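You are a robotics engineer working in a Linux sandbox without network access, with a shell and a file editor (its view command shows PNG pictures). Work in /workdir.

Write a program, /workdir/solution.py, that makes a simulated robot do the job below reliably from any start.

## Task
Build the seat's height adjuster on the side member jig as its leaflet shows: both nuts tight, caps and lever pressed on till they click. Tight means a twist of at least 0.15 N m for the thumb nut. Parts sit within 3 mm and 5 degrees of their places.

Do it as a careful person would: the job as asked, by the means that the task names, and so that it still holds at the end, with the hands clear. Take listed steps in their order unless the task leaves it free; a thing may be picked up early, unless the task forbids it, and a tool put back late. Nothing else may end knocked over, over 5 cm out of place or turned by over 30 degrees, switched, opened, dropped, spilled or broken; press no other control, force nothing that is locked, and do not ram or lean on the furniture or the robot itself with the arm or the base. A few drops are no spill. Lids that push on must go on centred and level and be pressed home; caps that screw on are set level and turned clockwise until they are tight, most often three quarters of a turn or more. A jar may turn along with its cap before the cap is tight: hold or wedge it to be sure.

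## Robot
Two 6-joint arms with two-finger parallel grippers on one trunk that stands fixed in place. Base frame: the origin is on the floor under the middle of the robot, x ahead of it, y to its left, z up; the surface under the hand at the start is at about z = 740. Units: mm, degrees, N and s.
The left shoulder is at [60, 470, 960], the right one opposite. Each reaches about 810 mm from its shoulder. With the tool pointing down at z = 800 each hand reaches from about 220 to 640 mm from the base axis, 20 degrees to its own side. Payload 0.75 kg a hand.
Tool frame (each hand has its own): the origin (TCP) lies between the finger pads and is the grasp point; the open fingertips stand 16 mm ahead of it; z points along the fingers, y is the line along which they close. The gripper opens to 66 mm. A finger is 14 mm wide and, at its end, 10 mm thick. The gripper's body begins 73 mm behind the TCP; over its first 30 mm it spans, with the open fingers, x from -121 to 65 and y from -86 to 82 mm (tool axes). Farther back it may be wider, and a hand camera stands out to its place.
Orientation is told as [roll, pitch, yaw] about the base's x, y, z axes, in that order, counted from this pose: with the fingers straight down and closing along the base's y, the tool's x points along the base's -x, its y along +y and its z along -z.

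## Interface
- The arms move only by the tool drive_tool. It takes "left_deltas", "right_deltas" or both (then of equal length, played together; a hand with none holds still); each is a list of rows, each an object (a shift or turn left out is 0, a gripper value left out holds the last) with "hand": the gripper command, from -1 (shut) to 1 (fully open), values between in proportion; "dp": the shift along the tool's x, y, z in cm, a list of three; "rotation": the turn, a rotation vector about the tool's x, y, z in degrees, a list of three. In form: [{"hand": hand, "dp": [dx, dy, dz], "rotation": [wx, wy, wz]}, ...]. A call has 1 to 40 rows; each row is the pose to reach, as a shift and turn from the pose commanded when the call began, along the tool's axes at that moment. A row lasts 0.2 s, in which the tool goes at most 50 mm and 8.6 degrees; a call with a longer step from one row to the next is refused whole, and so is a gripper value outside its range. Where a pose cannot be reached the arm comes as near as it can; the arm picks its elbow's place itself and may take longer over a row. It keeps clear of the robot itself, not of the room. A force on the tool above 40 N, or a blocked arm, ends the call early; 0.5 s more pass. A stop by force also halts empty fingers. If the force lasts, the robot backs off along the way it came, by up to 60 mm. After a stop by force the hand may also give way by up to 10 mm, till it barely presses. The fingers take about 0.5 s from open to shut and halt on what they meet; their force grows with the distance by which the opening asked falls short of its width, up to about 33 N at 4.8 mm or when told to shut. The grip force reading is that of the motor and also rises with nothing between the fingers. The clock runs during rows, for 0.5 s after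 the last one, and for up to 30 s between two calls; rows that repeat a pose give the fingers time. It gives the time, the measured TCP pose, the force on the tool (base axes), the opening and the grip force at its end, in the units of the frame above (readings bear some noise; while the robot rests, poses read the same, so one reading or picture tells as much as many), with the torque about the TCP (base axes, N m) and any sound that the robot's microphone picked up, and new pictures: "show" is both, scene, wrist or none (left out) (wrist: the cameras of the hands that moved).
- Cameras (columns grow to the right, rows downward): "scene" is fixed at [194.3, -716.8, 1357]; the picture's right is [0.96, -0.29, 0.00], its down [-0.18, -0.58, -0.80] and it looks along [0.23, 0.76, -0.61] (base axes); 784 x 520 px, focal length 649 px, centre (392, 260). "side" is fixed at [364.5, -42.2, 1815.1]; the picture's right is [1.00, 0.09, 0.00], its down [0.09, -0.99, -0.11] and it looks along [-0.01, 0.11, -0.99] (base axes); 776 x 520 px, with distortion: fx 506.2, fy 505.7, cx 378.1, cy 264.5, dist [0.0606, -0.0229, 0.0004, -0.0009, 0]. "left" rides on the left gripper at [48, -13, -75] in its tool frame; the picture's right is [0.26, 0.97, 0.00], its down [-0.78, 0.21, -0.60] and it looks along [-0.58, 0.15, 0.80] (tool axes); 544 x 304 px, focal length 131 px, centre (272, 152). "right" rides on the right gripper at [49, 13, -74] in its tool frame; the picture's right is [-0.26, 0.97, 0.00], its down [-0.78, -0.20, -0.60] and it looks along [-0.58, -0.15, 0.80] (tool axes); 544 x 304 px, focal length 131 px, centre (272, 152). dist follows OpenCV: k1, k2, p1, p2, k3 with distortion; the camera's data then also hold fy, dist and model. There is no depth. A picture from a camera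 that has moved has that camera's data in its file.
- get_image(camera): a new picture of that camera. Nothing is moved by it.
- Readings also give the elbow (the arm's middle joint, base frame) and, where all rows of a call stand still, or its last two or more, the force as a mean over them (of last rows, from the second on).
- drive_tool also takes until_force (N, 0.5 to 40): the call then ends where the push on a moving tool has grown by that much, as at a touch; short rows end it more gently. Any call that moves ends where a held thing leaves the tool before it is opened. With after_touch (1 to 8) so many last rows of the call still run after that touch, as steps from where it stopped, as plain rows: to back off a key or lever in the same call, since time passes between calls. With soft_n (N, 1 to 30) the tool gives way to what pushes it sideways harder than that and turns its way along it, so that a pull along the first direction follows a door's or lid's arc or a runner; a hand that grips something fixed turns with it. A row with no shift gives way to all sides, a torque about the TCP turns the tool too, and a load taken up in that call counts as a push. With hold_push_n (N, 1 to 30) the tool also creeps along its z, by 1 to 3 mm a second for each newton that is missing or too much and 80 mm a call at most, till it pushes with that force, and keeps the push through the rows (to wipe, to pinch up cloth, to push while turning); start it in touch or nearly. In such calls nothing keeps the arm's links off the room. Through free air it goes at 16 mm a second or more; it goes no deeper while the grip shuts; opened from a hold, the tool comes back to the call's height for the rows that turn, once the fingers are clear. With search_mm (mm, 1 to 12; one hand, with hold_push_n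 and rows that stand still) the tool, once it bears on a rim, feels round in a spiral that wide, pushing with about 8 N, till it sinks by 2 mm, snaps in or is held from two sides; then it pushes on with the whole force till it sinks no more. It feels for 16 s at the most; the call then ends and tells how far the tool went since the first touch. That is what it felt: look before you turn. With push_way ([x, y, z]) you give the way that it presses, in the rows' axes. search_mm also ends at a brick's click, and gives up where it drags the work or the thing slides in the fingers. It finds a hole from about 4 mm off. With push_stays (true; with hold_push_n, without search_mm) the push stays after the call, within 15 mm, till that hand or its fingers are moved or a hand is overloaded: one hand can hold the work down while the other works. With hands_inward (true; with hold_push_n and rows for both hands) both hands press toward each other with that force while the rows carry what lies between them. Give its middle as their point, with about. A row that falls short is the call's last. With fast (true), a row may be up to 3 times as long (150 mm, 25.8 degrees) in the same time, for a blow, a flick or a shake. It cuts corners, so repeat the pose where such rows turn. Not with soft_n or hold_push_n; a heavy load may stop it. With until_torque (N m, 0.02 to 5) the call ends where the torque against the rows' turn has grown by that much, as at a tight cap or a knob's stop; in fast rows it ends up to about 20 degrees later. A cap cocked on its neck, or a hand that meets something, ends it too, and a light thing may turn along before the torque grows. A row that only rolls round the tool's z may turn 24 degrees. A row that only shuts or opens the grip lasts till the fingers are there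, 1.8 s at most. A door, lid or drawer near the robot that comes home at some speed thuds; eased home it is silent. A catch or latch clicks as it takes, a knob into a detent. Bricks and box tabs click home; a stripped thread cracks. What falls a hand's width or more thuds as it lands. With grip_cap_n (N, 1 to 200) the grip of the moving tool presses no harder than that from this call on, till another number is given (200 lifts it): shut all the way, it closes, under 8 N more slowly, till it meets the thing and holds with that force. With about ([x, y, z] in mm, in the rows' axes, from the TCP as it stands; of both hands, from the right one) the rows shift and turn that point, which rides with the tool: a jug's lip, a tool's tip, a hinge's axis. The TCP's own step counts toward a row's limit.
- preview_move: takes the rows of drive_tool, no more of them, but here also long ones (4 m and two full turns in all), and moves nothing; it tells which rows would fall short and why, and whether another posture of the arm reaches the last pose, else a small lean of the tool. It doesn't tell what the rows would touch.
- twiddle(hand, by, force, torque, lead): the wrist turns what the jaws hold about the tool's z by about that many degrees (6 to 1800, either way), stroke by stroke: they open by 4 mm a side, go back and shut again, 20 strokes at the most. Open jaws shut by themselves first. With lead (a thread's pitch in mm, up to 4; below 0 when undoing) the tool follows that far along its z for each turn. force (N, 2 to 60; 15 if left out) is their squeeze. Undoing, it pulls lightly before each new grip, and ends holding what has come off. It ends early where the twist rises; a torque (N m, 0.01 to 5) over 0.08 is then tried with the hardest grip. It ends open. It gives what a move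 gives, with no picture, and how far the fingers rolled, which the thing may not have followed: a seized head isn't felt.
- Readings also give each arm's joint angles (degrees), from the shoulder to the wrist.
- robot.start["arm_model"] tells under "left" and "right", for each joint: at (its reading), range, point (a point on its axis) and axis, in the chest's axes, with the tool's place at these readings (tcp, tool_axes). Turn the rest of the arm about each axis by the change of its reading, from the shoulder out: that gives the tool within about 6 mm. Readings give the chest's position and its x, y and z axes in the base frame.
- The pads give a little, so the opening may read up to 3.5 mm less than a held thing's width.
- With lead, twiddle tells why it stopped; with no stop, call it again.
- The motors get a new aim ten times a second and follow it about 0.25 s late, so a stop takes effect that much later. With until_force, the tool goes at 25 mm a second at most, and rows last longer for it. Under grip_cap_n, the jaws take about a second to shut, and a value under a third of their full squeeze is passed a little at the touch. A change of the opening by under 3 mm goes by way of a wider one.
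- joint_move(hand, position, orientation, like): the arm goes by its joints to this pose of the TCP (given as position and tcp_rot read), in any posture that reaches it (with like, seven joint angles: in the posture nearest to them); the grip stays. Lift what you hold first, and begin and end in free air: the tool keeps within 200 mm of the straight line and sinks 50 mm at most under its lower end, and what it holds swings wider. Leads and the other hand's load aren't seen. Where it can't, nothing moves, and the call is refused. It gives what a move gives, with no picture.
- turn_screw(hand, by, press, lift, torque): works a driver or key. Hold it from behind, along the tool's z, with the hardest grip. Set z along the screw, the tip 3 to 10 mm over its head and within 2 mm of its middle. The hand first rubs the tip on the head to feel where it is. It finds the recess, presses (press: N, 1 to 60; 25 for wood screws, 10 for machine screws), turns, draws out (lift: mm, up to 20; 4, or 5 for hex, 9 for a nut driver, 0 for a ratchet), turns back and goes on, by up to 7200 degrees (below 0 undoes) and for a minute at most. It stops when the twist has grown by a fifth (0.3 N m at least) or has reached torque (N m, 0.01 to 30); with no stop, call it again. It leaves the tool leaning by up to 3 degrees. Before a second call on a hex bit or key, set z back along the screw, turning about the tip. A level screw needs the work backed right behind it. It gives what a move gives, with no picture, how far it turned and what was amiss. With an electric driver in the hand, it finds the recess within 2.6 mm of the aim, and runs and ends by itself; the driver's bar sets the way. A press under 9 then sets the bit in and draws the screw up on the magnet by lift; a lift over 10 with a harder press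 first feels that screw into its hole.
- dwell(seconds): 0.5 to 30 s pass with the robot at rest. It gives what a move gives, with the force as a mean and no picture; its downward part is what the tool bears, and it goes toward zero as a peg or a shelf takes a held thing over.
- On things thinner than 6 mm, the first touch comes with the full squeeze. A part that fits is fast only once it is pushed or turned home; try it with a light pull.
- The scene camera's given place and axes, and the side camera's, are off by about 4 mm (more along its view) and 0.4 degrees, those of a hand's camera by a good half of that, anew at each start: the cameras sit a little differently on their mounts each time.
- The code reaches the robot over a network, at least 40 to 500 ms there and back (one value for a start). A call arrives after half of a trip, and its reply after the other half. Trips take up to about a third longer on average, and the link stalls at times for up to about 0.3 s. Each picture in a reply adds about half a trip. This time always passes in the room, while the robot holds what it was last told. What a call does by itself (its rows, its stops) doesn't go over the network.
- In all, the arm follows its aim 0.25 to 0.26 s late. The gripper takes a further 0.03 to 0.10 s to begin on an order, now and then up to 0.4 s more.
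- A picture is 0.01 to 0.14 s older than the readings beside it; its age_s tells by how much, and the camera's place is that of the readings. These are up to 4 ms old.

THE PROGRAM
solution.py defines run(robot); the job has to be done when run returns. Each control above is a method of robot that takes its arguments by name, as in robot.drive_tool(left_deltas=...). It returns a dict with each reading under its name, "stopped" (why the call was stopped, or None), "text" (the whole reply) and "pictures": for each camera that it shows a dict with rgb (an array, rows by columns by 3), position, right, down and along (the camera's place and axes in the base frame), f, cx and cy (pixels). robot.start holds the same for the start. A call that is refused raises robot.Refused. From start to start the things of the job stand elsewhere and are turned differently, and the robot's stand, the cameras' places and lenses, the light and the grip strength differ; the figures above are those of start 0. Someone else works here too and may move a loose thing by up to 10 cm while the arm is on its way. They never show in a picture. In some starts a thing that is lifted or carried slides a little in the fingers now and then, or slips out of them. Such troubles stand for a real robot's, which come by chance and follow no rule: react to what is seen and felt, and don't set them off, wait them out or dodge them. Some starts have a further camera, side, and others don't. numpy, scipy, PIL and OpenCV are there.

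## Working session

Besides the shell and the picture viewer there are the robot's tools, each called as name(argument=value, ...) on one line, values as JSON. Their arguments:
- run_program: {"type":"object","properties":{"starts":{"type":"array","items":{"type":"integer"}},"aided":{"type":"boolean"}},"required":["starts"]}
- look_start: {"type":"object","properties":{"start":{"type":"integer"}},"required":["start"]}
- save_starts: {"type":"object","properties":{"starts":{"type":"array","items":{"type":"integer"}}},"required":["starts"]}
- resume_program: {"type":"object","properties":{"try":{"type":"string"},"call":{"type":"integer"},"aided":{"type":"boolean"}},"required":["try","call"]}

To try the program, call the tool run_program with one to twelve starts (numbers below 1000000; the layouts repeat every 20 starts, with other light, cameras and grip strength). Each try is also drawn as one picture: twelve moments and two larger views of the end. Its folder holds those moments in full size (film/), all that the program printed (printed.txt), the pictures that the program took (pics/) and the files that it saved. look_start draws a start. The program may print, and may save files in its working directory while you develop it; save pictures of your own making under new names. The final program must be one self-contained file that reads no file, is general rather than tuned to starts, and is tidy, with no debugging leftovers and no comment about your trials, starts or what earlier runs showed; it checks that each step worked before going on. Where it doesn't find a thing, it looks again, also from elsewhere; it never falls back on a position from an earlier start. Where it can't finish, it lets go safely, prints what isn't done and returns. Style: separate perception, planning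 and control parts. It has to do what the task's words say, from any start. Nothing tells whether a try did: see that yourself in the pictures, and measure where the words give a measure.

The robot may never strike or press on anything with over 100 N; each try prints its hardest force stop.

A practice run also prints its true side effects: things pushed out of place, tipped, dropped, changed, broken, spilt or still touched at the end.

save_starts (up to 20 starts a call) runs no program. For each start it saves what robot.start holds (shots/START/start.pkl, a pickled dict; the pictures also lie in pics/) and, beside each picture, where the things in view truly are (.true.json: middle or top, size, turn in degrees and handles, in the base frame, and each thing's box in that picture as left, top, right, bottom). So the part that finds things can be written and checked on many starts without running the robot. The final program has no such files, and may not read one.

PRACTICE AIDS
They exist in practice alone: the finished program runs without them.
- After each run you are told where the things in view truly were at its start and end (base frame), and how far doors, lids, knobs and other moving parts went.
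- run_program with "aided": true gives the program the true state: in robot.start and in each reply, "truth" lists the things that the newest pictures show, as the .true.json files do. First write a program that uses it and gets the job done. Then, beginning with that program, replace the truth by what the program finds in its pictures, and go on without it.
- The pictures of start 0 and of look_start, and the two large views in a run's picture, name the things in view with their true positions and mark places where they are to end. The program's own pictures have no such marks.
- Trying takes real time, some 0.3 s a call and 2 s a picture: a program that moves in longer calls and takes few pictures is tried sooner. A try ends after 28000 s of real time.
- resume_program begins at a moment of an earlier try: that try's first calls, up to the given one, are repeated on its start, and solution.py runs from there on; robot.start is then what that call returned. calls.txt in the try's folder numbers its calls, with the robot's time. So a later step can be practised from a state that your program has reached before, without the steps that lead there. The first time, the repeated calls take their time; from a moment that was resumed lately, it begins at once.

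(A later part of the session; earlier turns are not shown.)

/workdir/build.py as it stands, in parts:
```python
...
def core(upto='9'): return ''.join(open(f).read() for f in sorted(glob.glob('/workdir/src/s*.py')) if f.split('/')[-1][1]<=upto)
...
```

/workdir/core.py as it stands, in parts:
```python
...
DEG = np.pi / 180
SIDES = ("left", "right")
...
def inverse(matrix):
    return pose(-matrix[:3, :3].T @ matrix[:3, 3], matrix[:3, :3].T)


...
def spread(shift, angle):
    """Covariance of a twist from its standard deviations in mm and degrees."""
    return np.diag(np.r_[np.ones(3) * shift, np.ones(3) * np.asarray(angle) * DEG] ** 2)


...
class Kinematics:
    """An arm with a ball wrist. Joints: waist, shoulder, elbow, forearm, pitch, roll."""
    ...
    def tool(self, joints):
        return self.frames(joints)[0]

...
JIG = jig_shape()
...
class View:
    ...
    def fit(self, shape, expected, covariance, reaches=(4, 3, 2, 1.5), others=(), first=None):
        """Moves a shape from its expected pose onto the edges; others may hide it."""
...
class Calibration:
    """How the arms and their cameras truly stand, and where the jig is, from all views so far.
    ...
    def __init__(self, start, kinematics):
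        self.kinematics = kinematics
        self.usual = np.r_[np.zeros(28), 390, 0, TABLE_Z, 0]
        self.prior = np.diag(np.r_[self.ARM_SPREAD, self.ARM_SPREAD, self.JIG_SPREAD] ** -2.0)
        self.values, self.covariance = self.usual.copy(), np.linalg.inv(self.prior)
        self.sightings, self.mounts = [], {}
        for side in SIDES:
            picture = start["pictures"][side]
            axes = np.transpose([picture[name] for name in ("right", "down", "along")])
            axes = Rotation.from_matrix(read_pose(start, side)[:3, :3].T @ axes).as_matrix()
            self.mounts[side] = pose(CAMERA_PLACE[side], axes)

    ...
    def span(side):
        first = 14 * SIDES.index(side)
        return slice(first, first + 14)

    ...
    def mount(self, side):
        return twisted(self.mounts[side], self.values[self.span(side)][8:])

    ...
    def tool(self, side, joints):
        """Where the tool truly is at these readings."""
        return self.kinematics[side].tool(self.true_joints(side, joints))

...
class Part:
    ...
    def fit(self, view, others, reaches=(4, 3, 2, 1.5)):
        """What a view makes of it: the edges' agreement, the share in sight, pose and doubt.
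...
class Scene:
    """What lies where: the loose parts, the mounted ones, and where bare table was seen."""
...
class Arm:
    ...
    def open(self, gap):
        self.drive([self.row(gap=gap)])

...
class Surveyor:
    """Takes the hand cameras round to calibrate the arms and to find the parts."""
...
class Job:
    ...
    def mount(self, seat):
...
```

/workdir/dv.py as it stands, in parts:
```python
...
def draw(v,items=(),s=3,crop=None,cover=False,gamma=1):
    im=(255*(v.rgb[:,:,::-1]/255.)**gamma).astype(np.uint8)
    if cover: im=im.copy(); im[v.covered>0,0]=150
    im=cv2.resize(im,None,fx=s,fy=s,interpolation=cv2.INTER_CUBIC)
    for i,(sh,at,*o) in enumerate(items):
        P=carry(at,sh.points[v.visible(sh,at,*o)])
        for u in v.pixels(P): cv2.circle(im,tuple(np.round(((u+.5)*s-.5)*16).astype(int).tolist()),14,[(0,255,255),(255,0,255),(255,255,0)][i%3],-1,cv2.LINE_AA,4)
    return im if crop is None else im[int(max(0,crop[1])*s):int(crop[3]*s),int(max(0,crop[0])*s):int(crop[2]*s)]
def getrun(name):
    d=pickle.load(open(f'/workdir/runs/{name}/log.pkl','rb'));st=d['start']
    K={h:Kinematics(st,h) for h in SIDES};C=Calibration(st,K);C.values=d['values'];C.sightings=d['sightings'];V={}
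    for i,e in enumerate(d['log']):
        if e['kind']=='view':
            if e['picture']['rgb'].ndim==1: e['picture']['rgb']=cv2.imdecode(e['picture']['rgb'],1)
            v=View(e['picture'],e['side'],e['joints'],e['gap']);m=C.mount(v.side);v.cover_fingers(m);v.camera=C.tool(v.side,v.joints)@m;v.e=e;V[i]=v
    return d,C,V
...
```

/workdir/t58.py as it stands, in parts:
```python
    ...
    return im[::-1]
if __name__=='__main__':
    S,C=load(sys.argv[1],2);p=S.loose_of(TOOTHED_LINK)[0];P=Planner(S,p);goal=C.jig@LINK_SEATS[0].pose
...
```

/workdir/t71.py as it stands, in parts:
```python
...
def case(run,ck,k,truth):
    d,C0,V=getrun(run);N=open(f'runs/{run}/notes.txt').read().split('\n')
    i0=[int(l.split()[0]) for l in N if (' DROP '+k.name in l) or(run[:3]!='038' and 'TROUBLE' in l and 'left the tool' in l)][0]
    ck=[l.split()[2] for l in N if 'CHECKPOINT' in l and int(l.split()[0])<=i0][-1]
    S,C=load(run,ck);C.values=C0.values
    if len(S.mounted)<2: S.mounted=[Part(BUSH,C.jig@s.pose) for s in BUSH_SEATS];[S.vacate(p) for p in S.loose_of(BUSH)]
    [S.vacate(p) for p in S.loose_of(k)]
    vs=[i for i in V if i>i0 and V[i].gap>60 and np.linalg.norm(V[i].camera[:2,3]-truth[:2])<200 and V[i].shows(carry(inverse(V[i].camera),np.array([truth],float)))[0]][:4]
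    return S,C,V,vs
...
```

run_program(starts=[500,501,502,503,504,505,506,507,508,509,510,511])

```text
start 500: the program ran to its end; ended at 1187 s after 696 calls; force stops 0; side effects: none; picture: runs/039_start500/film.png
truly, at the start (base frame, mm): pivot bush middle [364.0, 300.0, 745.0], turned 172.0 degrees; pivot bush middle [306.0, 289.0, 745.0], turned -123.0 degrees; front link middle [505.0, 277.0, 755.0], turned -79.0 degrees; toothed link middle [537.0, 100.0, 755.0], turned -79.0 degrees; ratchet unit middle [524.0, -85.0, 760.0], turned -94.0 degrees; retaining cap middle [277.0, 397.0, 747.0], turned 39.0 degrees; retaining cap middle [333.0, 370.0, 747.0], turned -93.0 degrees; retaining cap middle [380.0, 247.0, 747.0], turned 2.0 degrees; retaining cap middle [255.0, 311.0, 747.0], turned -93.0 degrees; thumb nut middle [398.0, -147.0, 748.0], turned -121.0 degrees; thumb nut middle [355.0, -314.0, 748.0], turned 51.0 degrees; height lever middle [569.0, -170.0, 748.0], turned -13.0 degrees; hub cap middle [317.0, -188.0, 747.0], turned -75.0 degrees; link pad middle [523.0, 182.0, 746.0], turned -79.0 degrees
truly, at the end (base frame, mm): pivot bush middle [400.0, -25.0, 771.0], turned -142.0 degrees; pivot bush middle [400.0, 176.0, 771.0], turned -139.0 degrees; front link middle [352.0, 161.0, 771.0], turned 18.0 degrees; toothed link middle [356.0, -18.0, 771.0], turned -163.0 degrees; ratchet unit middle [400.0, 42.0, 786.0], turned -90.0 degrees; retaining cap middle [400.0, 175.0, 783.0], turned 24.0 degrees; retaining cap middle [305.0, -55.0, 783.0], turned -33.0 degrees; retaining cap middle [400.0, -25.0, 783.0], turned 32.0 degrees; retaining cap middle [305.0, 145.0, 783.0], turned -122.0 degrees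; thumb nut middle [436.0, 54.0, 804.0], turned -111.0 degrees; thumb nut middle [364.0, 54.0, 804.0], turned 141.0 degrees; height lever middle [400.0, 96.0, 804.0], turned -90.0 degrees; hub cap middle [400.0, 42.0, 816.0], turned 0.0 degrees; knurled nut middle [545.0, -420.0, 748.0], turned 90.0 degrees; gear middle [380.0, -680.0, 754.0], turned 90.0 degrees; gearbox cover middle [549.0, -510.0, 748.0], turned -90.0 degrees
ratchet unit: the right arm was stopped: stopped in row 13 (right hand): the held thing left the tool; the commanded pose is now the measured one
The height adjuster is built.

start 501: the program ran to its end; ended at 1078 s after 774 calls; force stops 0; side effects: none; picture: runs/039_start501/film.png
truly, at the start (base frame, mm): pivot bush middle [417.0, 341.0, 745.0], turned -165.0 degrees; pivot bush middle [482.0, 386.0, 745.0], turned 24.0 degrees; front link middle [617.0, 307.0, 755.0], turned -90.0 degrees; toothed link middle [617.0, 127.0, 755.0], turned -90.0 degrees; ratchet unit middle [529.0, -92.0, 760.0], turned -95.0 degrees; retaining cap middle [329.0, 363.0, 747.0], turned -148.0 degrees; retaining cap middle [335.0, 299.0, 747.0], turned -137.0 degrees; retaining cap middle [478.0, 302.0, 747.0], turned -151.0 degrees; retaining cap middle [364.0, 449.0, 747.0], turned -82.0 degrees; thumb nut middle [465.0, -242.0, 748.0], turned 85.0 degrees; thumb nut middle [394.0, -60.0, 748.0], turned 17.0 degrees; height lever middle [396.0, -182.0, 748.0], turned -12.0 degrees; hub cap middle [348.0, -79.0, 747.0], turned 151.0 degrees; link pad middle [617.0, 210.0, 746.0], turned -90.0 degrees; knurled nut middle [595.0, -370.0, 748.0], turned 90.0 degrees
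truly, at the end (base frame, mm): pivot bush middle [450.0, 225.0, 771.0], turned -179.0 degrees; pivot bush middle [450.0, 26.0, 771.0], turned 23.0 degrees; front link middle [402.0, 210.0, 771.0], turned -163.0 degrees; toothed link middle [405.0, 32.0, 771.0], turned -162.0 degrees; ratchet unit middle [449.0, 91.0, 786.0], turned -90.0 degrees; retaining cap middle [355.0, 195.0, 783.0], turned -178.0 degrees; retaining cap middle [450.0, 225.0, 783.0], turned -161.0 degrees; retaining cap middle [450.0, 25.0, 783.0], turned -151.0 degrees; retaining cap middle [355.0, -5.0, 783.0], turned -37.0 degrees; thumb nut middle [414.0, 104.0, 804.0], turned 100.0 degrees; thumb nut middle [486.0, 104.0, 804.0], turned 27.0 degrees; height lever middle [451.0, 146.0, 804.0], turned -91.0 degrees; hub cap middle [449.0, 91.0, 816.0], turned -167.0 degrees; gear middle [430.0, -630.0, 754.0], turned 90.0 degrees; stripped gear middle [506.0, -630.0, 754.0], turned 90.0 degrees; gearbox cover middle [599.0, -460.0, 748.0], turned -90.0 degrees
bush on the rear pivot: the left arm was stopped: stopped in row 29 (left hand): the held thing left the tool; the commanded pose is now the measured one
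bush on the rear pivot: the pivot bush is not where it was
cap on the front pivot: the retaining cap is not where it was
hub cap: something has come in the way of the hub cap
The height adjuster is built.

start 502: the program ran to its end; ended at 1160 s after 656 calls; force stops 0; side effects: none; picture: runs/039_start502/film.png
truly, at the start (base frame, mm): pivot bush middle [639.0, 308.0, 745.0], turned -111.0 degrees; pivot bush middle [267.0, 270.0, 745.0], turned 139.0 degrees; front link middle [538.0, 272.0, 755.0], turned -90.0 degrees; toothed link middle [537.0, 92.0, 755.0], turned -90.0 degrees; ratchet unit middle [542.0, -84.0, 760.0], turned 7.0 degrees; retaining cap middle [403.0, 280.0, 747.0], turned 60.0 degrees; retaining cap middle [258.0, 26.0, 747.0], turned -112.0 degrees; retaining cap middle [266.0, 175.0, 747.0], turned -132.0 degrees; retaining cap middle [351.0, 262.0, 747.0], turned 70.0 degrees; thumb nut middle [286.0, -142.0, 748.0], turned -43.0 degrees; thumb nut middle [544.0, -193.0, 748.0], turned 106.0 degrees; height lever middle [443.0, -189.0, 748.0], turned 108.0 degrees; hub cap middle [310.0, -223.0, 747.0], turned 135.0 degrees; link pad middle [538.0, 175.0, 746.0], turned -90.0 degrees; knurled nut middle [545.0, -420.0, 748.0], turned 90.0 degrees; height adjuster leaflet middle [740.0, 1.0, 873.0], turned -86.0 degrees
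truly, at the end (base frame, mm): pivot bush middle [400.0, -25.0, 771.0], turned -161.0 degrees; pivot bush middle [400.0, 176.0, 771.0], turned 119.0 degrees; front link middle [352.0, 161.0, 771.0], turned 18.0 degrees; toothed link middle [356.0, -18.0, 771.0], turned -163.0 degrees; ratchet unit middle [400.0, 42.0, 786.0], turned -90.0 degrees; retaining cap middle [400.0, 175.0, 783.0], turned 45.0 degrees; retaining cap middle [400.0, -25.0, 783.0], turned 127.0 degrees; retaining cap middle [305.0, 145.0, 783.0], turned 168.0 degrees; retaining cap middle [305.0, -55.0, 783.0], turned -5.0 degrees; thumb nut middle [364.0, 54.0, 804.0], turned 0.0 degrees; thumb nut middle [436.0, 54.0, 804.0], turned 118.0 degrees; height lever middle [400.0, 96.0, 804.0], turned -90.0 degrees; hub cap middle [400.0, 42.0, 816.0], turned -105.0 degrees; gear middle [380.0, -680.0, 754.0], turned 90.0 degrees; knurled nut middle [545.0, -420.0, 748.0], turned 90.0 degrees; gearbox cover middle [549.0, -510.0, 748.0], turned -90.0 degrees
The height adjuster is built.

start 503: the program ran to its end; ended at 1157 s after 678 calls; force stops 0; side effects: none; picture: runs/039_start503/film.png
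truly, at the start (base frame, mm): pivot bush middle [301.0, 160.0, 745.0], turned -123.0 degrees; pivot bush middle [540.0, 305.0, 745.0], turned 58.0 degrees; front link middle [591.0, 198.0, 755.0], turned -92.0 degrees; toothed link middle [581.0, 19.0, 755.0], turned -92.0 degrees; ratchet unit middle [591.0, -206.0, 760.0], turned -105.0 degrees; retaining cap middle [432.0, 283.0, 747.0], turned 2.0 degrees; retaining cap middle [409.0, 227.0, 747.0], turned -66.0 degrees; retaining cap middle [489.0, 212.0, 747.0], turned -87.0 degrees; retaining cap middle [361.0, 172.0, 747.0], turned -148.0 degrees; thumb nut middle [407.0, -356.0, 748.0], turned 166.0 degrees; thumb nut middle [318.0, -416.0, 748.0], turned 131.0 degrees; height lever middle [601.0, -323.0, 748.0], turned -172.0 degrees; hub cap middle [369.0, -309.0, 747.0], turned -3.0 degrees; link pad middle [586.0, 101.0, 746.0], turned -92.0 degrees; knurled nut middle [595.0, -520.0, 748.0], turned 90.0 degrees; gearbox cover middle [599.0, -610.0, 748.0], turned -90.0 degrees
truly, at the end (base frame, mm): pivot bush middle [450.0, -125.0, 771.0], turned -155.0 degrees; pivot bush middle [450.0, 75.0, 771.0], turned -122.0 degrees; front link middle [402.0, 61.0, 771.0], turned 18.0 degrees; toothed link middle [406.0, -119.0, 771.0], turned -163.0 degrees; ratchet unit middle [450.0, -58.0, 786.0], turned -90.0 degrees; retaining cap middle [355.0, 45.0, 783.0], turned -28.0 degrees; retaining cap middle [355.0, -155.0, 783.0], turned -96.0 degrees; retaining cap middle [450.0, 75.0, 783.0], turned -102.0 degrees; retaining cap middle [450.0, -125.0, 783.0], turned -178.0 degrees; thumb nut middle [486.0, -46.0, 804.0], turned -137.0 degrees; thumb nut middle [414.0, -46.0, 804.0], turned 8.0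 degrees; height lever middle [450.0, -4.0, 804.0], turned -90.0 degrees; hub cap middle [450.0, -58.0, 816.0], turned 57.0 degrees; knurled nut middle [595.0, -520.0, 748.0], turned 90.0 degrees; gearbox cover middle [599.0, -610.0, 748.0], turned -90.0 degrees; gear middle [430.0, -780.0, 754.0], turned 90.0 degrees
The height adjuster is built.

start 504: the program crashed; ended at 561 s after 275 calls; force stops 0; side effects: none; picture: runs/039_start504/film.png
truly, at the start (base frame, mm): pivot bush middle [346.0, 144.0, 745.0], turned -152.0 degrees; pivot bush middle [315.0, -20.0, 745.0], turned -9.0 degrees; front link middle [571.0, 21.0, 755.0], turned -85.0 degrees; toothed link middle [586.0, -158.0, 755.0], turned -85.0 degrees; ratchet unit middle [591.0, -346.0, 760.0], turned 80.0 degrees; retaining cap middle [525.0, 152.0, 747.0], turned 94.0 degrees; retaining cap middle [366.0, 39.0, 747.0], turned -149.0 degrees; retaining cap middle [397.0, 131.0, 747.0], turned 19.0 degrees; retaining cap middle [325.0, 96.0, 747.0], turned 160.0 degrees; thumb nut middle [309.0, -106.0, 748.0], turned 40.0 degrees; thumb nut middle [362.0, -371.0, 748.0], turned -110.0 degrees; height lever middle [473.0, -496.0, 748.0], turned 14.0 degrees; hub cap middle [423.0, -392.0, 747.0], turned 177.0 degrees; link pad middle [580.0, -76.0, 746.0], turned -85.0 degrees
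truly, at the end (base frame, mm): pivot bush middle [411.0, 155.0, 748.0], turned -174.0 degrees; pivot bush middle [471.0, -274.0, 771.0], turned -144.0 degrees; front link middle [571.0, 21.0, 755.0], turned -85.0 degrees; toothed link middle [586.0, -158.0, 755.0], turned -85.0 degrees; ratchet unit middle [591.0, -346.0, 760.0], turned 80.0 degrees; retaining cap middle [525.0, 152.0, 747.0], turned 94.0 degrees; retaining cap middle [366.0, 39.0, 747.0], turned -149.0 degrees; retaining cap middle [396.0, 136.0, 747.0], turned 31.0 degrees; retaining cap middle [325.0, 96.0, 747.0], turned 160.0 degrees; thumb nut middle [309.0, -106.0, 748.0], turned 40.0 degrees; thumb nut middle [362.0, -371.0, 748.0], turned -110.0 degrees; height lever middle [473.0, -496.0, 748.0], turned 14.0 degrees; hub cap middle [423.0, -392.0, 747.0], turned 177.0 degrees; link pad middle [580.0, -76.0, 746.0], turned -85.0 degrees; height adjuster leaflet middle [800.0, -104.0, 873.0], turned -82.0 degrees; orange work shirt middle [567.0, 630.0, 742.0]
bush on the rear pivot: the pivot bush is not where it was
bush on the rear pivot: something has come in the way of the pivot bush
bush on the front pivot: the pivot bush is not where it was
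bush on the front pivot: the pivot bush is not where it was
bush on the front pivot: the pivot bush is not where it was
bush on the front pivot: the pivot bush is not where it was
bush on the front pivot: the pivot bush is not where it was
bush on the front pivot: the left arm was stopped: stopped (left hand): the held thing left the tool; the commanded pose is now the measured one
bush on the front pivot: the pivot bush is not where it was
Traceback (most recent call last):
  File "solution.py", line 2384, in run
    checkpoint(job,len(job.scene.mounted));job.mount(job.to_do[0]);job.to_do.pop(0)
                                           ~~~~~~~~~^^^^^^^^^^^^^^
  File "solution.py", line 2291, in mount
    if step(fitter):
       ~~~~^^^^^^^^
  File "solution.py", line 2268, in attempt
    part, leg = self.choose(seat)
                ~~~~~~~~~~~^^^^^^
  File "solution.py", line 2254, in choose
    part, leg = min(options, key=lambda option: option[1].cost)
                ~~~^^^^^^^^^^^^^^^^^^^^^^^^^^^^^^^^^^^^^^^^^^^^
ValueError: min() iterable argument is empty

start 505: the program ran to its end; ended at 1009 s after 551 calls; force stops 0; side effects: none; picture: runs/039_start505/film.png
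truly, at the start (base frame, mm): pivot bush middle [377.0, 397.0, 745.0], turned 61.0 degrees; pivot bush middle [452.0, 272.0, 745.0], turned 166.0 degrees; front link middle [555.0, 260.0, 755.0], turned -95.0 degrees; toothed link middle [537.0, 81.0, 755.0], turned -95.0 degrees; ratchet unit middle [539.0, -109.0, 760.0], turned -40.0 degrees; retaining cap middle [453.0, 321.0, 747.0], turned -50.0 degrees; retaining cap middle [284.0, 323.0, 747.0], turned -119.0 degrees; retaining cap middle [343.0, 326.0, 747.0], turned -172.0 degrees; retaining cap middle [578.0, 389.0, 747.0], turned 31.0 degrees; thumb nut middle [546.0, -220.0, 748.0], turned 19.0 degrees; thumb nut middle [249.0, -18.0, 748.0], turned 154.0 degrees; height lever middle [425.0, -218.0, 748.0], turned -82.0 degrees; hub cap middle [302.0, -122.0, 747.0], turned -103.0 degrees; link pad middle [546.0, 163.0, 746.0], turned -95.0 degrees
truly, at the end (base frame, mm): pivot bush middle [400.0, 176.0, 771.0], turned 30.0 degrees; pivot bush middle [400.0, -25.0, 771.0], turned -167.0 degrees; front link middle [352.0, 160.0, 771.0], turned 18.0 degrees; toothed link middle [355.0, -18.0, 771.0], turned -162.0 degrees; ratchet unit middle [400.0, 42.0, 786.0], turned -90.0 degrees; retaining cap middle [400.0, -25.0, 783.0], turned -50.0 degrees; retaining cap middle [305.0, -55.0, 783.0], turned -44.0 degrees; retaining cap middle [400.0, 175.0, 783.0], turned 166.0 degrees; retaining cap middle [305.0, 145.0, 783.0], turned 91.0 degrees; thumb nut middle [364.0, 54.0, 804.0], turned 24.0 degrees; thumb nut middle [436.0, 54.0, 804.0], turned -79.0 degrees; height lever middle [400.0, 97.0, 804.0], turned -90.0 degrees; hub cap middle [400.0, 42.0, 815.0], turned -163.0 degrees; knurled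 nut middle [545.0, -420.0, 748.0], turned 90.0 degrees; gearbox cover middle [549.0, -510.0, 748.0], turned -90.0 degrees; gear middle [380.0, -680.0, 754.0], turned 90.0 degrees
toothed link: the toothed link is not where it was
cap on the front pivot: the retaining cap is not where it was
ratchet unit: the ratchet unit is not where it was
The height adjuster is built.

start 506: the program ran to its end; ended at 1056 s after 531 calls; force stops 0; side effects: none; picture: runs/039_start506/film.png
truly, at the start (base frame, mm): pivot bush middle [351.0, 237.0, 745.0], turned -26.0 degrees; pivot bush middle [505.0, 400.0, 745.0], turned 173.0 degrees; front link middle [536.0, 268.0, 755.0], turned -84.0 degrees; toothed link middle [554.0, 89.0, 755.0], turned -84.0 degrees; ratchet unit middle [542.0, -55.0, 760.0], turned -98.0 degrees; retaining cap middle [403.0, 355.0, 747.0], turned 98.0 degrees; retaining cap middle [418.0, 285.0, 747.0], turned 123.0 degrees; retaining cap middle [284.0, 252.0, 747.0], turned -116.0 degrees; retaining cap middle [278.0, 342.0, 747.0], turned -68.0 degrees; thumb nut middle [476.0, -117.0, 748.0], turned -72.0 degrees; thumb nut middle [442.0, -192.0, 748.0], turned -179.0 degrees; height lever middle [352.0, -200.0, 748.0], turned -121.0 degrees; hub cap middle [532.0, -257.0, 747.0], turned 132.0 degrees; link pad middle [546.0, 172.0, 746.0], turned -84.0 degrees
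truly, at the end (base frame, mm): pivot bush middle [400.0, -24.0, 771.0], turned 6.0 degrees; pivot bush middle [400.0, 175.0, 771.0], turned 127.0 degrees; front link middle [353.0, 161.0, 771.0], turned 18.0 degrees; toothed link middle [356.0, -18.0, 771.0], turned -162.0 degrees; ratchet unit middle [399.0, 42.0, 786.0], turned -90.0 degrees; retaining cap middle [305.0, -55.0, 783.0], turned 99.0 degrees; retaining cap middle [400.0, -25.0, 783.0], turned 48.0 degrees; retaining cap middle [400.0, 175.0, 783.0], turned -117.0 degrees; retaining cap middle [305.0, 145.0, 783.0], turned -98.0 degrees; thumb nut middle [436.0, 54.0, 804.0], turned -63.0 degrees; thumb nut middle [364.0, 54.0, 804.0], turned -167.0 degrees; height lever middle [400.0, 97.0, 804.0], turned -90.0 degrees; hub cap middle [399.0, 42.0, 816.0], turned 177.0 degrees; gear middle [380.0, -680.0, 754.0], turned 90.0 degrees; knurled nut middle [545.0, -420.0, 748.0], turned 90.0 degrees; gearbox cover middle [549.0, -510.0, 748.0], turned -90.0 degrees
The height adjuster is built.

start 507: the program ran to its end; ended at 1167 s after 683 calls; force stops 3, the hardest at 40 N; side effects: none; picture: runs/039_start507/film.png
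truly, at the start (base frame, mm): pivot bush middle [312.0, 50.0, 745.0], turned 72.0 degrees; pivot bush middle [383.0, 308.0, 745.0], turned 155.0 degrees; front link middle [593.0, 338.0, 755.0], turned -87.0 degrees; toothed link middle [601.0, 159.0, 755.0], turned -87.0 degrees; ratchet unit middle [612.0, 11.0, 760.0], turned -102.0 degrees; retaining cap middle [427.0, 316.0, 747.0], turned -174.0 degrees; retaining cap middle [360.0, 425.0, 747.0], turned 88.0 degrees; retaining cap middle [330.0, 332.0, 747.0], turned 155.0 degrees; retaining cap middle [318.0, 177.0, 747.0], turned -153.0 degrees; thumb nut middle [356.0, -77.0, 748.0], turned -14.0 degrees; thumb nut middle [411.0, -123.0, 748.0], turned -55.0 degrees; height lever middle [621.0, -138.0, 748.0], turned 131.0 degrees; hub cap middle [398.0, -246.0, 747.0], turned -165.0 degrees; link pad middle [598.0, 242.0, 746.0], turned -87.0 degrees; height adjuster leaflet middle [794.0, 214.0, 873.0], turned -91.0 degrees
truly, at the end (base frame, mm): pivot bush middle [450.0, 226.0, 771.0], turned 56.0 degrees; pivot bush middle [450.0, 26.0, 771.0], turned 79.0 degrees; front link middle [403.0, 211.0, 771.0], turned 18.0 degrees; toothed link middle [406.0, 32.0, 771.0], turned -162.0 degrees; ratchet unit middle [450.0, 92.0, 786.0], turned -90.0 degrees; retaining cap middle [450.0, 25.0, 783.0], turned 111.0 degrees; retaining cap middle [355.0, -5.0, 783.0], turned -45.0 degrees; retaining cap middle [450.0, 225.0, 783.0], turned 156.0 degrees; retaining cap middle [355.0, 195.0, 783.0], turned 162.0 degrees; thumb nut middle [486.0, 104.0, 804.0], turned -5.0 degrees; thumb nut middle [414.0, 104.0, 804.0], turned -17.0 degrees; height lever middle [448.0, 147.0, 804.0], turned -89.0 degrees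; hub cap middle [450.0, 92.0, 816.0], turned 0.0 degrees; gear middle [430.0, -630.0, 754.0], turned 90.0 degrees; stripped gear middle [506.0, -630.0, 754.0], turned 90.0 degrees; gearbox cover middle [599.0, -460.0, 748.0], turned -90.0 degrees
ratchet unit: the left arm was stopped: stopped in row 7 (left hand): the force on the tool passed its limit at 40 N (the readings are from after the stop); the commanded pose is now the measured one
ratchet unit: the left arm was stopped: stopped in row 9 (left hand): the force on the tool passed its limit at 40 N (the readings are from after the stop); the commanded pose is now the measured one
ratchet unit: the left arm was stopped: stopped in row 6 (left hand): the force on the tool passed its limit at 40 N (the readings are from after the stop); the commanded pose is now the measured one
The height adjuster is built.

start 508: the program ran to its end; ended at 1032 s after 587 calls; force stops 1, the hardest at 40 N; side effects: none; picture: runs/039_start508/film.png
truly, at the start (base frame, mm): pivot bush middle [268.0, 174.0, 745.0], turned -138.0 degrees; pivot bush middle [244.0, -2.0, 745.0], turned -178.0 degrees; front link middle [558.0, 315.0, 755.0], turned -93.0 degrees; toothed link middle [546.0, 136.0, 755.0], turned -93.0 degrees; ratchet unit middle [568.0, -54.0, 760.0], turned -92.0 degrees; retaining cap middle [328.0, 249.0, 747.0], turned -145.0 degrees; retaining cap middle [444.0, 278.0, 747.0], turned -75.0 degrees; retaining cap middle [383.0, 325.0, 747.0], turned 2.0 degrees; retaining cap middle [304.0, 367.0, 747.0], turned 45.0 degrees; thumb nut middle [330.0, -156.0, 748.0], turned -161.0 degrees; thumb nut middle [293.0, -276.0, 748.0], turned 133.0 degrees; height lever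 middle [478.0, -161.0, 748.0], turned 158.0 degrees; hub cap middle [475.0, -310.0, 747.0], turned -55.0 degrees; link pad middle [552.0, 218.0, 746.0], turned -93.0 degrees
truly, at the end (base frame, mm): pivot bush middle [400.0, 176.0, 771.0], turned 177.0 degrees; front link middle [352.0, 160.0, 771.0], turned 18.0 degrees; toothed link middle [356.0, -18.0, 771.0], turned -162.0 degrees; ratchet unit middle [400.0, 42.0, 786.0], turned -90.0 degrees; retaining cap middle [305.0, -55.0, 783.0], turned -116.0 degrees; retaining cap middle [400.0, -25.0, 783.0], turned -85.0 degrees; retaining cap middle [400.0, 175.0, 783.0], turned -14.0 degrees; retaining cap middle [305.0, 145.0, 783.0], turned 29.0 degrees; thumb nut middle [436.0, 54.0, 804.0], turned -155.0 degrees; thumb nut middle [364.0, 54.0, 804.0], turned -143.0 degrees; height lever middle [399.0, 97.0, 804.0], turned -90.0 degrees; hub cap middle [400.0, 42.0, 816.0], turned 34.0 degrees; knurled nut middle [545.0, -420.0, 748.0], turned 90.0 degrees; gearbox cover middle [549.0, -510.0, 748.0], turned -90.0 degrees; gear middle [380.0, -680.0, 754.0], turned 90.0 degrees; stripped gear middle [456.0, -680.0, 754.0], turned 90.0 degrees
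ratchet unit: the right arm was stopped: stopped in row 7 (right hand): the force on the tool passed its limit at 40 N (the readings are from after the stop); the commanded pose is now the measured one
lever: the height lever is not where it was
The height adjuster is built.

start 509: the program ran to its end; ended at 905 s after 540 calls; force stops 0; side effects: none; picture: runs/039_start509/film.png
truly, at the start (base frame, mm): pivot bush middle [245.0, -257.0, 745.0], turned 71.0 degrees; pivot bush middle [421.0, 58.0, 745.0], turned 179.0 degrees; front link middle [555.0, 72.0, 755.0], turned -90.0 degrees; toothed link middle [553.0, -107.0, 755.0], turned -90.0 degrees; ratchet unit middle [549.0, -258.0, 760.0], turned -76.0 degrees; retaining cap middle [348.0, 200.0, 747.0], turned -77.0 degrees; retaining cap middle [357.0, 67.0, 747.0], turned 4.0 degrees; retaining cap middle [257.0, -152.0, 747.0], turned -65.0 degrees; retaining cap middle [399.0, 157.0, 747.0], turned 35.0 degrees; thumb nut middle [270.0, -376.0, 748.0], turned 8.0 degrees; thumb nut middle [324.0, -325.0, 748.0], turned 20.0 degrees; height lever middle [503.0, -390.0, 748.0], turned 32.0 degrees; hub cap middle [363.0, -432.0, 747.0], turned 175.0 degrees; link pad middle [554.0, -25.0, 746.0], turned -90.0 degrees; knurled nut middle [545.0, -620.0, 748.0], turned 90.0 degrees
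truly, at the end (base frame, mm): pivot bush middle [400.0, -224.0, 771.0], turned 102.0 degrees; pivot bush middle [400.0, -24.0, 771.0], turned 164.0 degrees; front link middle [352.0, -39.0, 771.0], turned 18.0 degrees; toothed link middle [356.0, -218.0, 771.0], turned -162.0 degrees; ratchet unit middle [399.0, -158.0, 786.0], turned -90.0 degrees; retaining cap middle [305.0, -55.0, 783.0], turned -46.0 degrees; retaining cap middle [400.0, -25.0, 783.0], turned -10.0 degrees; retaining cap middle [400.0, -225.0, 783.0], turned -34.0 degrees; retaining cap middle [305.0, -255.0, 783.0], turned -10.0 degrees; thumb nut middle [364.0, -146.0, 804.0], turned 19.0 degrees; thumb nut middle [436.0, -146.0, 804.0], turned 13.0 degrees; height lever middle [399.0, -104.0, 804.0], turned -90.0 degrees; hub cap middle [399.0, -158.0, 816.0], turned -154.0 degrees; knurled nut middle [545.0, -620.0, 748.0], turned 90.0 degrees; orange work shirt middle [517.0, 680.0, 742.0]; gearbox cover middle [549.0, -710.0, 748.0], turned -90.0 degrees
The height adjuster is built.

start 510: the program ran to its end; ended at 1175 s after 588 calls; force stops 0; side effects: none; picture: runs/039_start510/film.png
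truly, at the start (base frame, mm): pivot bush middle [293.0, 217.0, 745.0], turned 139.0 degrees; pivot bush middle [363.0, 298.0, 745.0], turned -109.0 degrees; front link middle [540.0, 168.0, 755.0], turned -91.0 degrees; toothed link middle [536.0, -12.0, 755.0], turned -91.0 degrees; ratchet unit middle [550.0, -170.0, 760.0], turned -84.0 degrees; retaining cap middle [370.0, 227.0, 747.0], turned -63.0 degrees; retaining cap middle [303.0, 287.0, 747.0], turned -99.0 degrees; retaining cap middle [386.0, 148.0, 747.0], turned 124.0 degrees; retaining cap middle [274.0, 153.0, 747.0], turned -2.0 degrees; thumb nut middle [279.0, -296.0, 748.0], turned 32.0 degrees; thumb nut middle [356.0, -364.0, 748.0], turned 23.0 degrees; height lever middle [525.0, -355.0, 748.0], turned 111.0 degrees; hub cap middle [409.0, -314.0, 747.0], turned -115.0 degrees; link pad middle [539.0, 71.0, 746.0], turned -91.0 degrees
truly, at the end (base frame, mm): pivot bush middle [400.0, -124.0, 771.0], turned 111.0 degrees; pivot bush middle [400.0, 75.0, 771.0], turned -123.0 degrees; front link middle [352.0, 60.0, 771.0], turned 17.0 degrees; toothed link middle [357.0, -119.0, 771.0], turned -163.0 degrees; ratchet unit middle [399.0, -58.0, 786.0], turned -91.0 degrees; retaining cap middle [400.0, 75.0, 783.0], turned -48.0 degrees; retaining cap middle [305.0, 45.0, 783.0], turned -114.0 degrees; retaining cap middle [400.0, -125.0, 783.0], turned 93.0 degrees; retaining cap middle [305.0, -155.0, 783.0], turned 103.0 degrees; thumb nut middle [364.0, -46.0, 804.0], turned 43.0 degrees; thumb nut middle [436.0, -46.0, 804.0], turned -44.0 degrees; height lever middle [399.0, -4.0, 804.0], turned -90.0 degrees; hub cap middle [399.0, -58.0, 815.0], turned -85.0 degrees; knurled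 nut middle [545.0, -520.0, 748.0], turned 90.0 degrees; gearbox cover middle [549.0, -610.0, 748.0], turned -90.0 degrees; gear middle [380.0, -780.0, 754.0], turned 90.0 degrees
bush on the rear pivot: the pivot bush is not where it was
cap on the front pivot: the retaining cap is not where it was
The height adjuster is built.

start 511: the program ran to its end; ended at 1187 s after 714 calls; force stops 0; side effects: none; picture: runs/039_start511/film.png
truly, at the start (base frame, mm): pivot bush middle [455.0, 285.0, 745.0], turned 113.0 degrees; pivot bush middle [455.0, 376.0, 745.0], turned 131.0 degrees; front link middle [582.0, 338.0, 755.0], turned -87.0 degrees; toothed link middle [590.0, 159.0, 755.0], turned -87.0 degrees; ratchet unit middle [619.0, -21.0, 760.0], turned -89.0 degrees; retaining cap middle [530.0, 450.0, 747.0], turned 63.0 degrees; retaining cap middle [392.0, 301.0, 747.0], turned 87.0 degrees; retaining cap middle [301.0, 83.0, 747.0], turned -127.0 degrees; retaining cap middle [398.0, 383.0, 747.0], turned -29.0 degrees; thumb nut middle [473.0, -184.0, 748.0], turned -34.0 degrees; thumb nut middle [352.0, -86.0, 748.0], turned 78.0 degrees; height lever middle [555.0, -108.0, 748.0], turned -8.0 degrees; hub cap middle [394.0, -117.0, 747.0], turned -87.0 degrees
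truly, at the end (base frame, mm): pivot bush middle [450.0, 25.0, 771.0], turned 125.0 degrees; pivot bush middle [450.0, 225.0, 771.0], turned 117.0 degrees; front link middle [402.0, 211.0, 771.0], turned 18.0 degrees; toothed link middle [407.0, 31.0, 771.0], turned -163.0 degrees; ratchet unit middle [449.0, 92.0, 786.0], turned -90.0 degrees; retaining cap middle [355.0, -5.0, 783.0], turned -86.0 degrees; retaining cap middle [450.0, 25.0, 783.0], turned 12.0 degrees; retaining cap middle [355.0, 195.0, 783.0], turned 157.0 degrees; retaining cap middle [450.0, 225.0, 783.0], turned -46.0 degrees; thumb nut middle [414.0, 104.0, 804.0], turned 5.0 degrees; thumb nut middle [486.0, 104.0, 804.0], turned 72.0 degrees; height lever middle [447.0, 147.0, 804.0], turned -87.0 degrees; hub cap middle [449.0, 92.0, 816.0], turned -42.0 degrees; gear middle [430.0, -630.0, 754.0], turned 90.0 degrees; stripped gear middle [506.0, -630.0, 754.0], turned 90.0 degrees; gearbox cover middle [599.0, -460.0, 748.0], turned -90.0 degrees
The height adjuster is built.
```

```bash
cd /workdir; ls runs/039_start504; cat nt.sh; sed -n 1,400p runs/039_start504/notes.txt | grep -v "drift\|approach" | cut -c1-175 | sed -n 1,100p
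```

```text
calls.txt
ck_0.txt
ck_1.txt
film
film.png
log.pkl
notes.txt
pics
printed.txt
solution.py
grep -v "  track\|  jig\|CHECKPOINT\|  approach\|  drift" runs/$1/notes.txt | sed 's/; the commanded pose is now the measured one//g; s/stopped in row [0-9]* ([a-z]* hand)://g; s/  */ /g' | cut -c1-${2:-190}
44    review retaining cap 0.18 0.63
44    review retaining cap 0.41 0.61
44    review retaining cap 0.28 0.46
44    review retaining cap 0.25 0.18
44    review thumb nut 0.37 0.04
44    review pivot bush 0.38 0.32
44    review retaining cap 0.24 0.34
44    review hub cap 0.2 0.39
44    review retaining cap 0.17 0.0
44    review front link 0.36 0.09
44    review retaining cap 0.19 0.5
44    review thumb nut 0.31 0.15
44    review toothed link 0.34 0.43
44    review thumb nut 0.43 0.47
44    review thumb nut 0.38 0.42
44    review thumb nut 0.29 0.15
44    review ratchet unit 0.17 0.72
44    review height lever 0.33 0.38
44    review hub cap 0.23 0.1
44    review ratchet unit 0.32 0.69
44    review height lever 0.37 0.66
44 CHECKPOINT 0 call 47
44 bush on the rear pivot right cost 1.52 tilt 16.0 False [301.75 -44.4  739.78] w 16.0 False 
46    review pivot bush 0.12 0.0
46    review thumb nut 0.39 0.0
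46 TROUBLE the pivot bush is not where it was 109.8
48 bush on the rear pivot right cost 1.31 tilt 12.0 False [313.69 -22.1  739.99] w 16.0 False 
54    review pivot bush 0.38 0.34
54    review retaining cap 0.24 0.62
54    review retaining cap 0.36 0.74
54   track 53 pivot bush True 0.85 0.9 [ 0.   -0.01  0.05] [-0.01 -0.01  0.  ] z 0.08 gap 66.0
54 TROUBLE something has come in the way of the pivot bush 128.4
56 bush on the rear pivot right cost 2.33 tilt 0.0 False [315.94 -19.01 740.08] w 16.0 False 
62   track 61 pivot bush True 0.95 0.9 [-0.    0.   -0.03] [-0.01 -0.   -0.  ] z -0.04 gap 66.0
68   track 67 pivot bush True 0.6 0.9 [-0.14 -0.16 -0.23] [-0.01 -0.    0.  ] z -0.28 gap 31.0
70 bush at [0.38 0.42 4.98]
71 half shut [0.71 1.1  4.66] 21.0
72 flange [ 0.17  0.25 -1.  ] 21.0 [-3.  -6.   4.3]
78   track 77 pivot bush True 0.9 0.38 [ 1.67 -0.29  0.37] [0.2  1.18 0.  ] z 0.1 gap 14.4
78 route [317. -19.  81.] [323. -30.  89.] [336. -54.  93.] [ 367. -109.   93.] [ 395. -158.   65.] [ 406. -178.   81.] [ 436. -228.   81.] [ 460. -269.   63.] [ 464. -276.   
82   track 81 pivot bush True 0.86 0.41 [-1.    0.28 -0.74] [-0.52 -0.74  0.  ] z 53.95 gap 13.9
82    jig 206 0.41 [ 0.47 -3.13  1.18]
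82 miss [-1.27 -0.81 27.95 -0.38 -0.65 -0.  ] held [ 0.97  0.21 20.43]
88 entry [ 0.26 -0.35 22.61]
89 in [ 0.3  -0.27 13.95] [2.5 2.1 3.2]
91 down [2.08 0.4  2.08] [-2.5 -1.4 17.4] False
94 SEATED bush on the rear pivot False 0.51 [0.11 0.38 1.39] 0.32 184.8
94 CHECKPOINT 1 call 109
94 bush on the front pivot left cost 5.72 tilt 30.0 False [333.67 149.47 740.09] w 16.0 False 
98    review pivot bush 0.05 0.04
98    review retaining cap 0.04 0.0
98    review retaining cap 0.14 0.0
98 TROUBLE the pivot bush is not where it was 198.7
103 bush on the front pivot left cost 5.71 tilt 30.0 False [341.12 148.65 739.9 ] w 16.0 False 
110    review retaining cap 0.39 1.0
110    review pivot bush 0.22 0.26
110    review retaining cap 0.2 0.17
110 TROUBLE the pivot bush is not where it was 229.8
115 bush on the front pivot left cost 5.99 tilt 30.0 False [340.94 148.97 739.85] w 16.0 False 
118    review pivot bush 0.22 0.27
118    review retaining cap 0.21 0.17
118 TROUBLE the pivot bush is not where it was 255.4
123 bush on the front pivot left cost 6.29 tilt 35.0 False [341.08 148.75 739.88] w 16.0 False 
128    review pivot bush 0.18 0.23
128    review retaining cap 0.2 0.2
128 TROUBLE the pivot bush is not where it was 284.9
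133 bush on the front pivot left cost 7.17 tilt 24.0 False [340.86 148.8  739.88] w 16.0 False 
139    review pivot bush 0.19 0.28
139    review retaining cap 0.25 0.19
139 TROUBLE the pivot bush is not where it was 315.9
141 bush on the front pivot left cost 5.9 tilt 30.0 False [353.47 138.62 740.29] w 16.0 False 
143    review retaining cap 0.34 0.91
143    review retaining cap 0.37 0.88
143   track 142 pivot bush True 0.58 0.8 [-0.    0.25  0.16] [0. 0. 0.] z 0.45 gap 66.0
148   track 147 pivot bush True 0.62 0.82 [-0.19  0.84  0.58] [-0.01  0.01  0.  ] z 1.03 gap 30.8
150 bush at [-0.08  0.93  5.16]
151 half shut [0.19 0.4  4.78] 20.8
152 flange [0.34 0.14 4.54] 20.4 [-9.2  9.1 14.7]
159   track 158 pivot bush True 0.6 0.62 [-1.06  0.37 -0.01] [-0.59 -0.7  -0.  ] z 1.02 gap 17.4
159 route [353. 137.  39.] [396. -31.  51.] [427. -65.  71.] [452. -77.  75.]
162   track 161 pivot bush True 0.46 0.54 [-0.21  0.68  0.06] [-1.15 -0.94 -0.  ] z 50.81 gap 13.3
162    jig 353 0.24 [-1.05 -0.08  0.73]
162 miss [-2.56  0.6  24.81 -1.04 -0.51 -0.  ] held [ 8.56 -0.05 27.06]
166 TROUBLE the left arm was stopped: stopped (left hand): the held thing left the tool; the commanded pose is now the measured one 356.0
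171    jig 345 0.5 [0.39 1.52 5.42]
171 SEATED bush on the front pivot True 0.41 [-1.18 -0.38 -1.37] 0.39 362.7
173    jig 352 0.53 [ 2.79 -1.56  0.4 ]
173 SEATED bush on the front pivot True 0.36 [-1.34 -0.96 -0.37] 0.73 364.6
176    review retaining cap 0.36 0.63
176    review retaining cap 0.11 0.0
178    review retaining cap 0.13 0.24
178    review hub cap 0.16 0.23
178    review thumb nut 0.41 0.71
180    review retaining cap 0.17 0.43
182    review retaining cap 0.25 0.74
184 bush on the front pivot right cost 1.08 tilt 8.0 False [ 480.44 -273.79  766.04] w 16.0 False 
186    review hub cap 0.34 0.15
186    review pivot bush 0.26 0.32
186 TROUBLE the pivot bush is not where it was 404.3
190    jig 414 0.69 [ 0.07 -0.82 -1.43]
```

```bash
cd /workdir && cat > t74.py <<'E'
# replay the calibration of a run from its logged views
from t58 import *
import core
core.note=lambda *a:None
def replay(run,verbose=True):
    d,C0,V=getrun(run);st=d['start'];K={h:Kinematics(st,h) for h in SIDES};C=Calibration(st,K);S=Scene(C)
    class R: calibration=C
    Sv=Surveyor(R,S);N=open(f'runs/{run}/notes.txt').read().split('\n');n0=[int(l.split()[0]) for l in N if 'CHECKPOINT' in l][0]
    return d,C,S,Sv,{i:v for i,v in V.items() if i<n0}
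if __name__=='__main__':
    d,C,S,Sv,V=replay(sys.argv[1]);ims=[]
    for i,v in V.items():
        C.values=v.e['values'];m=C.mount(v.side);v.camera=C.tool(v.side,v.joints)@m
        at=inverse(v.camera)@C.jig;f=v.fit(JIG,at,spread(3,1),(8,6,4,3,2,1.5))
        print(i,v.side,v.camera[:3,3],'jig',C.values[-4:]/(1,1,1,DEG),C.values[C.span(v.side)][:8]/DEG,f.seen,round(f.agreement,2))
        im=draw(v,[(JIG,at)],1).copy();cv2.putText(im,str(i),(5,20),0,.7,(0,255,0),2);ims.append(im)
    ims+=[ims[0]*0]*(-len(ims)%4);cv2.imwrite('v/a.png',np.vstack([np.hstack(ims[i:i+4]) for i in range(0,len(ims),4)]))
    print([(s[0],s[1] is None) for s in d['sightings']][:30])
E
python3 t74.py 039_start504
```

```text
4 left [ 378.65   44.57 1022.81] jig [390.   0. 740.   0.] [0. 0. 0. 0. 0. 0. 0. 0.] 542 0.16
6 left [296.32 -36.61 972.28] jig [ 399.38 -212.75  740.01    2.11] [ 0.03  0.43 -0.51 -4.28 -1.74  0.1   0.03 -0.02] 559 0.5
12 left [273.51 -29.42 942.53] jig [ 399.38 -212.75  740.01    2.11] [ 0.03  0.43 -0.51 -4.28 -1.74  0.1   0.03 -0.02] 711 0.59
14 left [308.34 -72.18 911.35] jig [ 399.38 -212.75  740.01    2.11] [ 0.03  0.43 -0.51 -4.28 -1.74  0.1   0.03 -0.02] 526 0.55
16 left [336.24 -90.54 928.27] jig [ 399.38 -212.75  740.01    2.11] [ 0.03  0.43 -0.51 -4.28 -1.74  0.1   0.03 -0.02] 222 0.55
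18 left [ 255.07  -66.25 1008.25] jig [ 401.35 -209.99  740.      2.2 ] [ 0.02  0.07 -0.53 -4.28 -1.33  0.08  0.   -0.02] 667 0.47
20 left [ 285.81   79.04 1001.67] jig [ 401.35 -209.99  740.      2.2 ] [ 0.02  0.07 -0.53 -4.28 -1.33  0.08  0.   -0.02] 363 0.61
22 left [ 462.44   98.   1008.47] jig [ 401.35 -209.99  740.      2.2 ] [ 0.02  0.07 -0.53 -4.28 -1.33  0.08  0.   -0.02] 79 0.73
24 left [385.33  -8.44 987.77] jig [ 401.35 -209.99  740.      2.2 ] [ 0.02  0.07 -0.53 -4.28 -1.33  0.08  0.   -0.02] 219 0.72
27 right [ 377.18  -45.74 1023.71] jig [ 401.35 -209.99  740.      2.2 ] [0. 0. 0. 0. 0. 0. 0. 0.] 766 0.3
29 right [ 391.11 -257.64  973.73] jig [ 430.15 -192.98  740.      4.37] [ 0.29 -0.72  0.58 -1.03  0.79 -0.7  -0.05  0.02] 725 0.29
31 right [ 375.27 -215.35  943.79] jig [ 430.15 -192.98  740.      4.37] [ 0.29 -0.72  0.58 -1.03  0.79 -0.7  -0.05  0.02] 524 0.38
33 right [ 365.9  -278.72  912.51] jig [ 430.15 -192.98  740.      4.37] [ 0.29 -0.72  0.58 -1.03  0.79 -0.7  -0.05  0.02] 565 0.32
35 right [ 429.32 -208.85  923.61] jig [ 430.15 -192.98  740.      4.37] [ 0.29 -0.72  0.58 -1.03  0.79 -0.7  -0.05  0.02] 414 0.39
37 right [ 279.2  -268.71 1006.1 ] jig [ 428.73 -192.74  740.      4.11] [-0.04 -0.59  0.65 -1.12  0.66 -0.9  -0.04  0.02] 662 0.4
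39 right [ 278.71 -480.02 1006.09] jig [ 428.73 -192.74  740.      4.11] [-0.04 -0.59  0.65 -1.12  0.66 -0.9  -0.04  0.02] 458 0.41
41 right [ 478.35 -478.15 1015.74] jig [ 428.73 -192.74  740.      4.11] [-0.04 -0.59  0.65 -1.12  0.66 -0.9  -0.04  0.02] 155 0.43
43 right [ 454.42 -288.61  993.9 ] jig [ 428.73 -192.74  740.      4.11] [-0.04 -0.59  0.65 -1.12  0.66 -0.9  -0.04  0.02] 219 0.26
[('left', False), ('left', True), ('left', True), ('left', True), ('right', False), ('right', True), ('right', True), ('right', True)]
```

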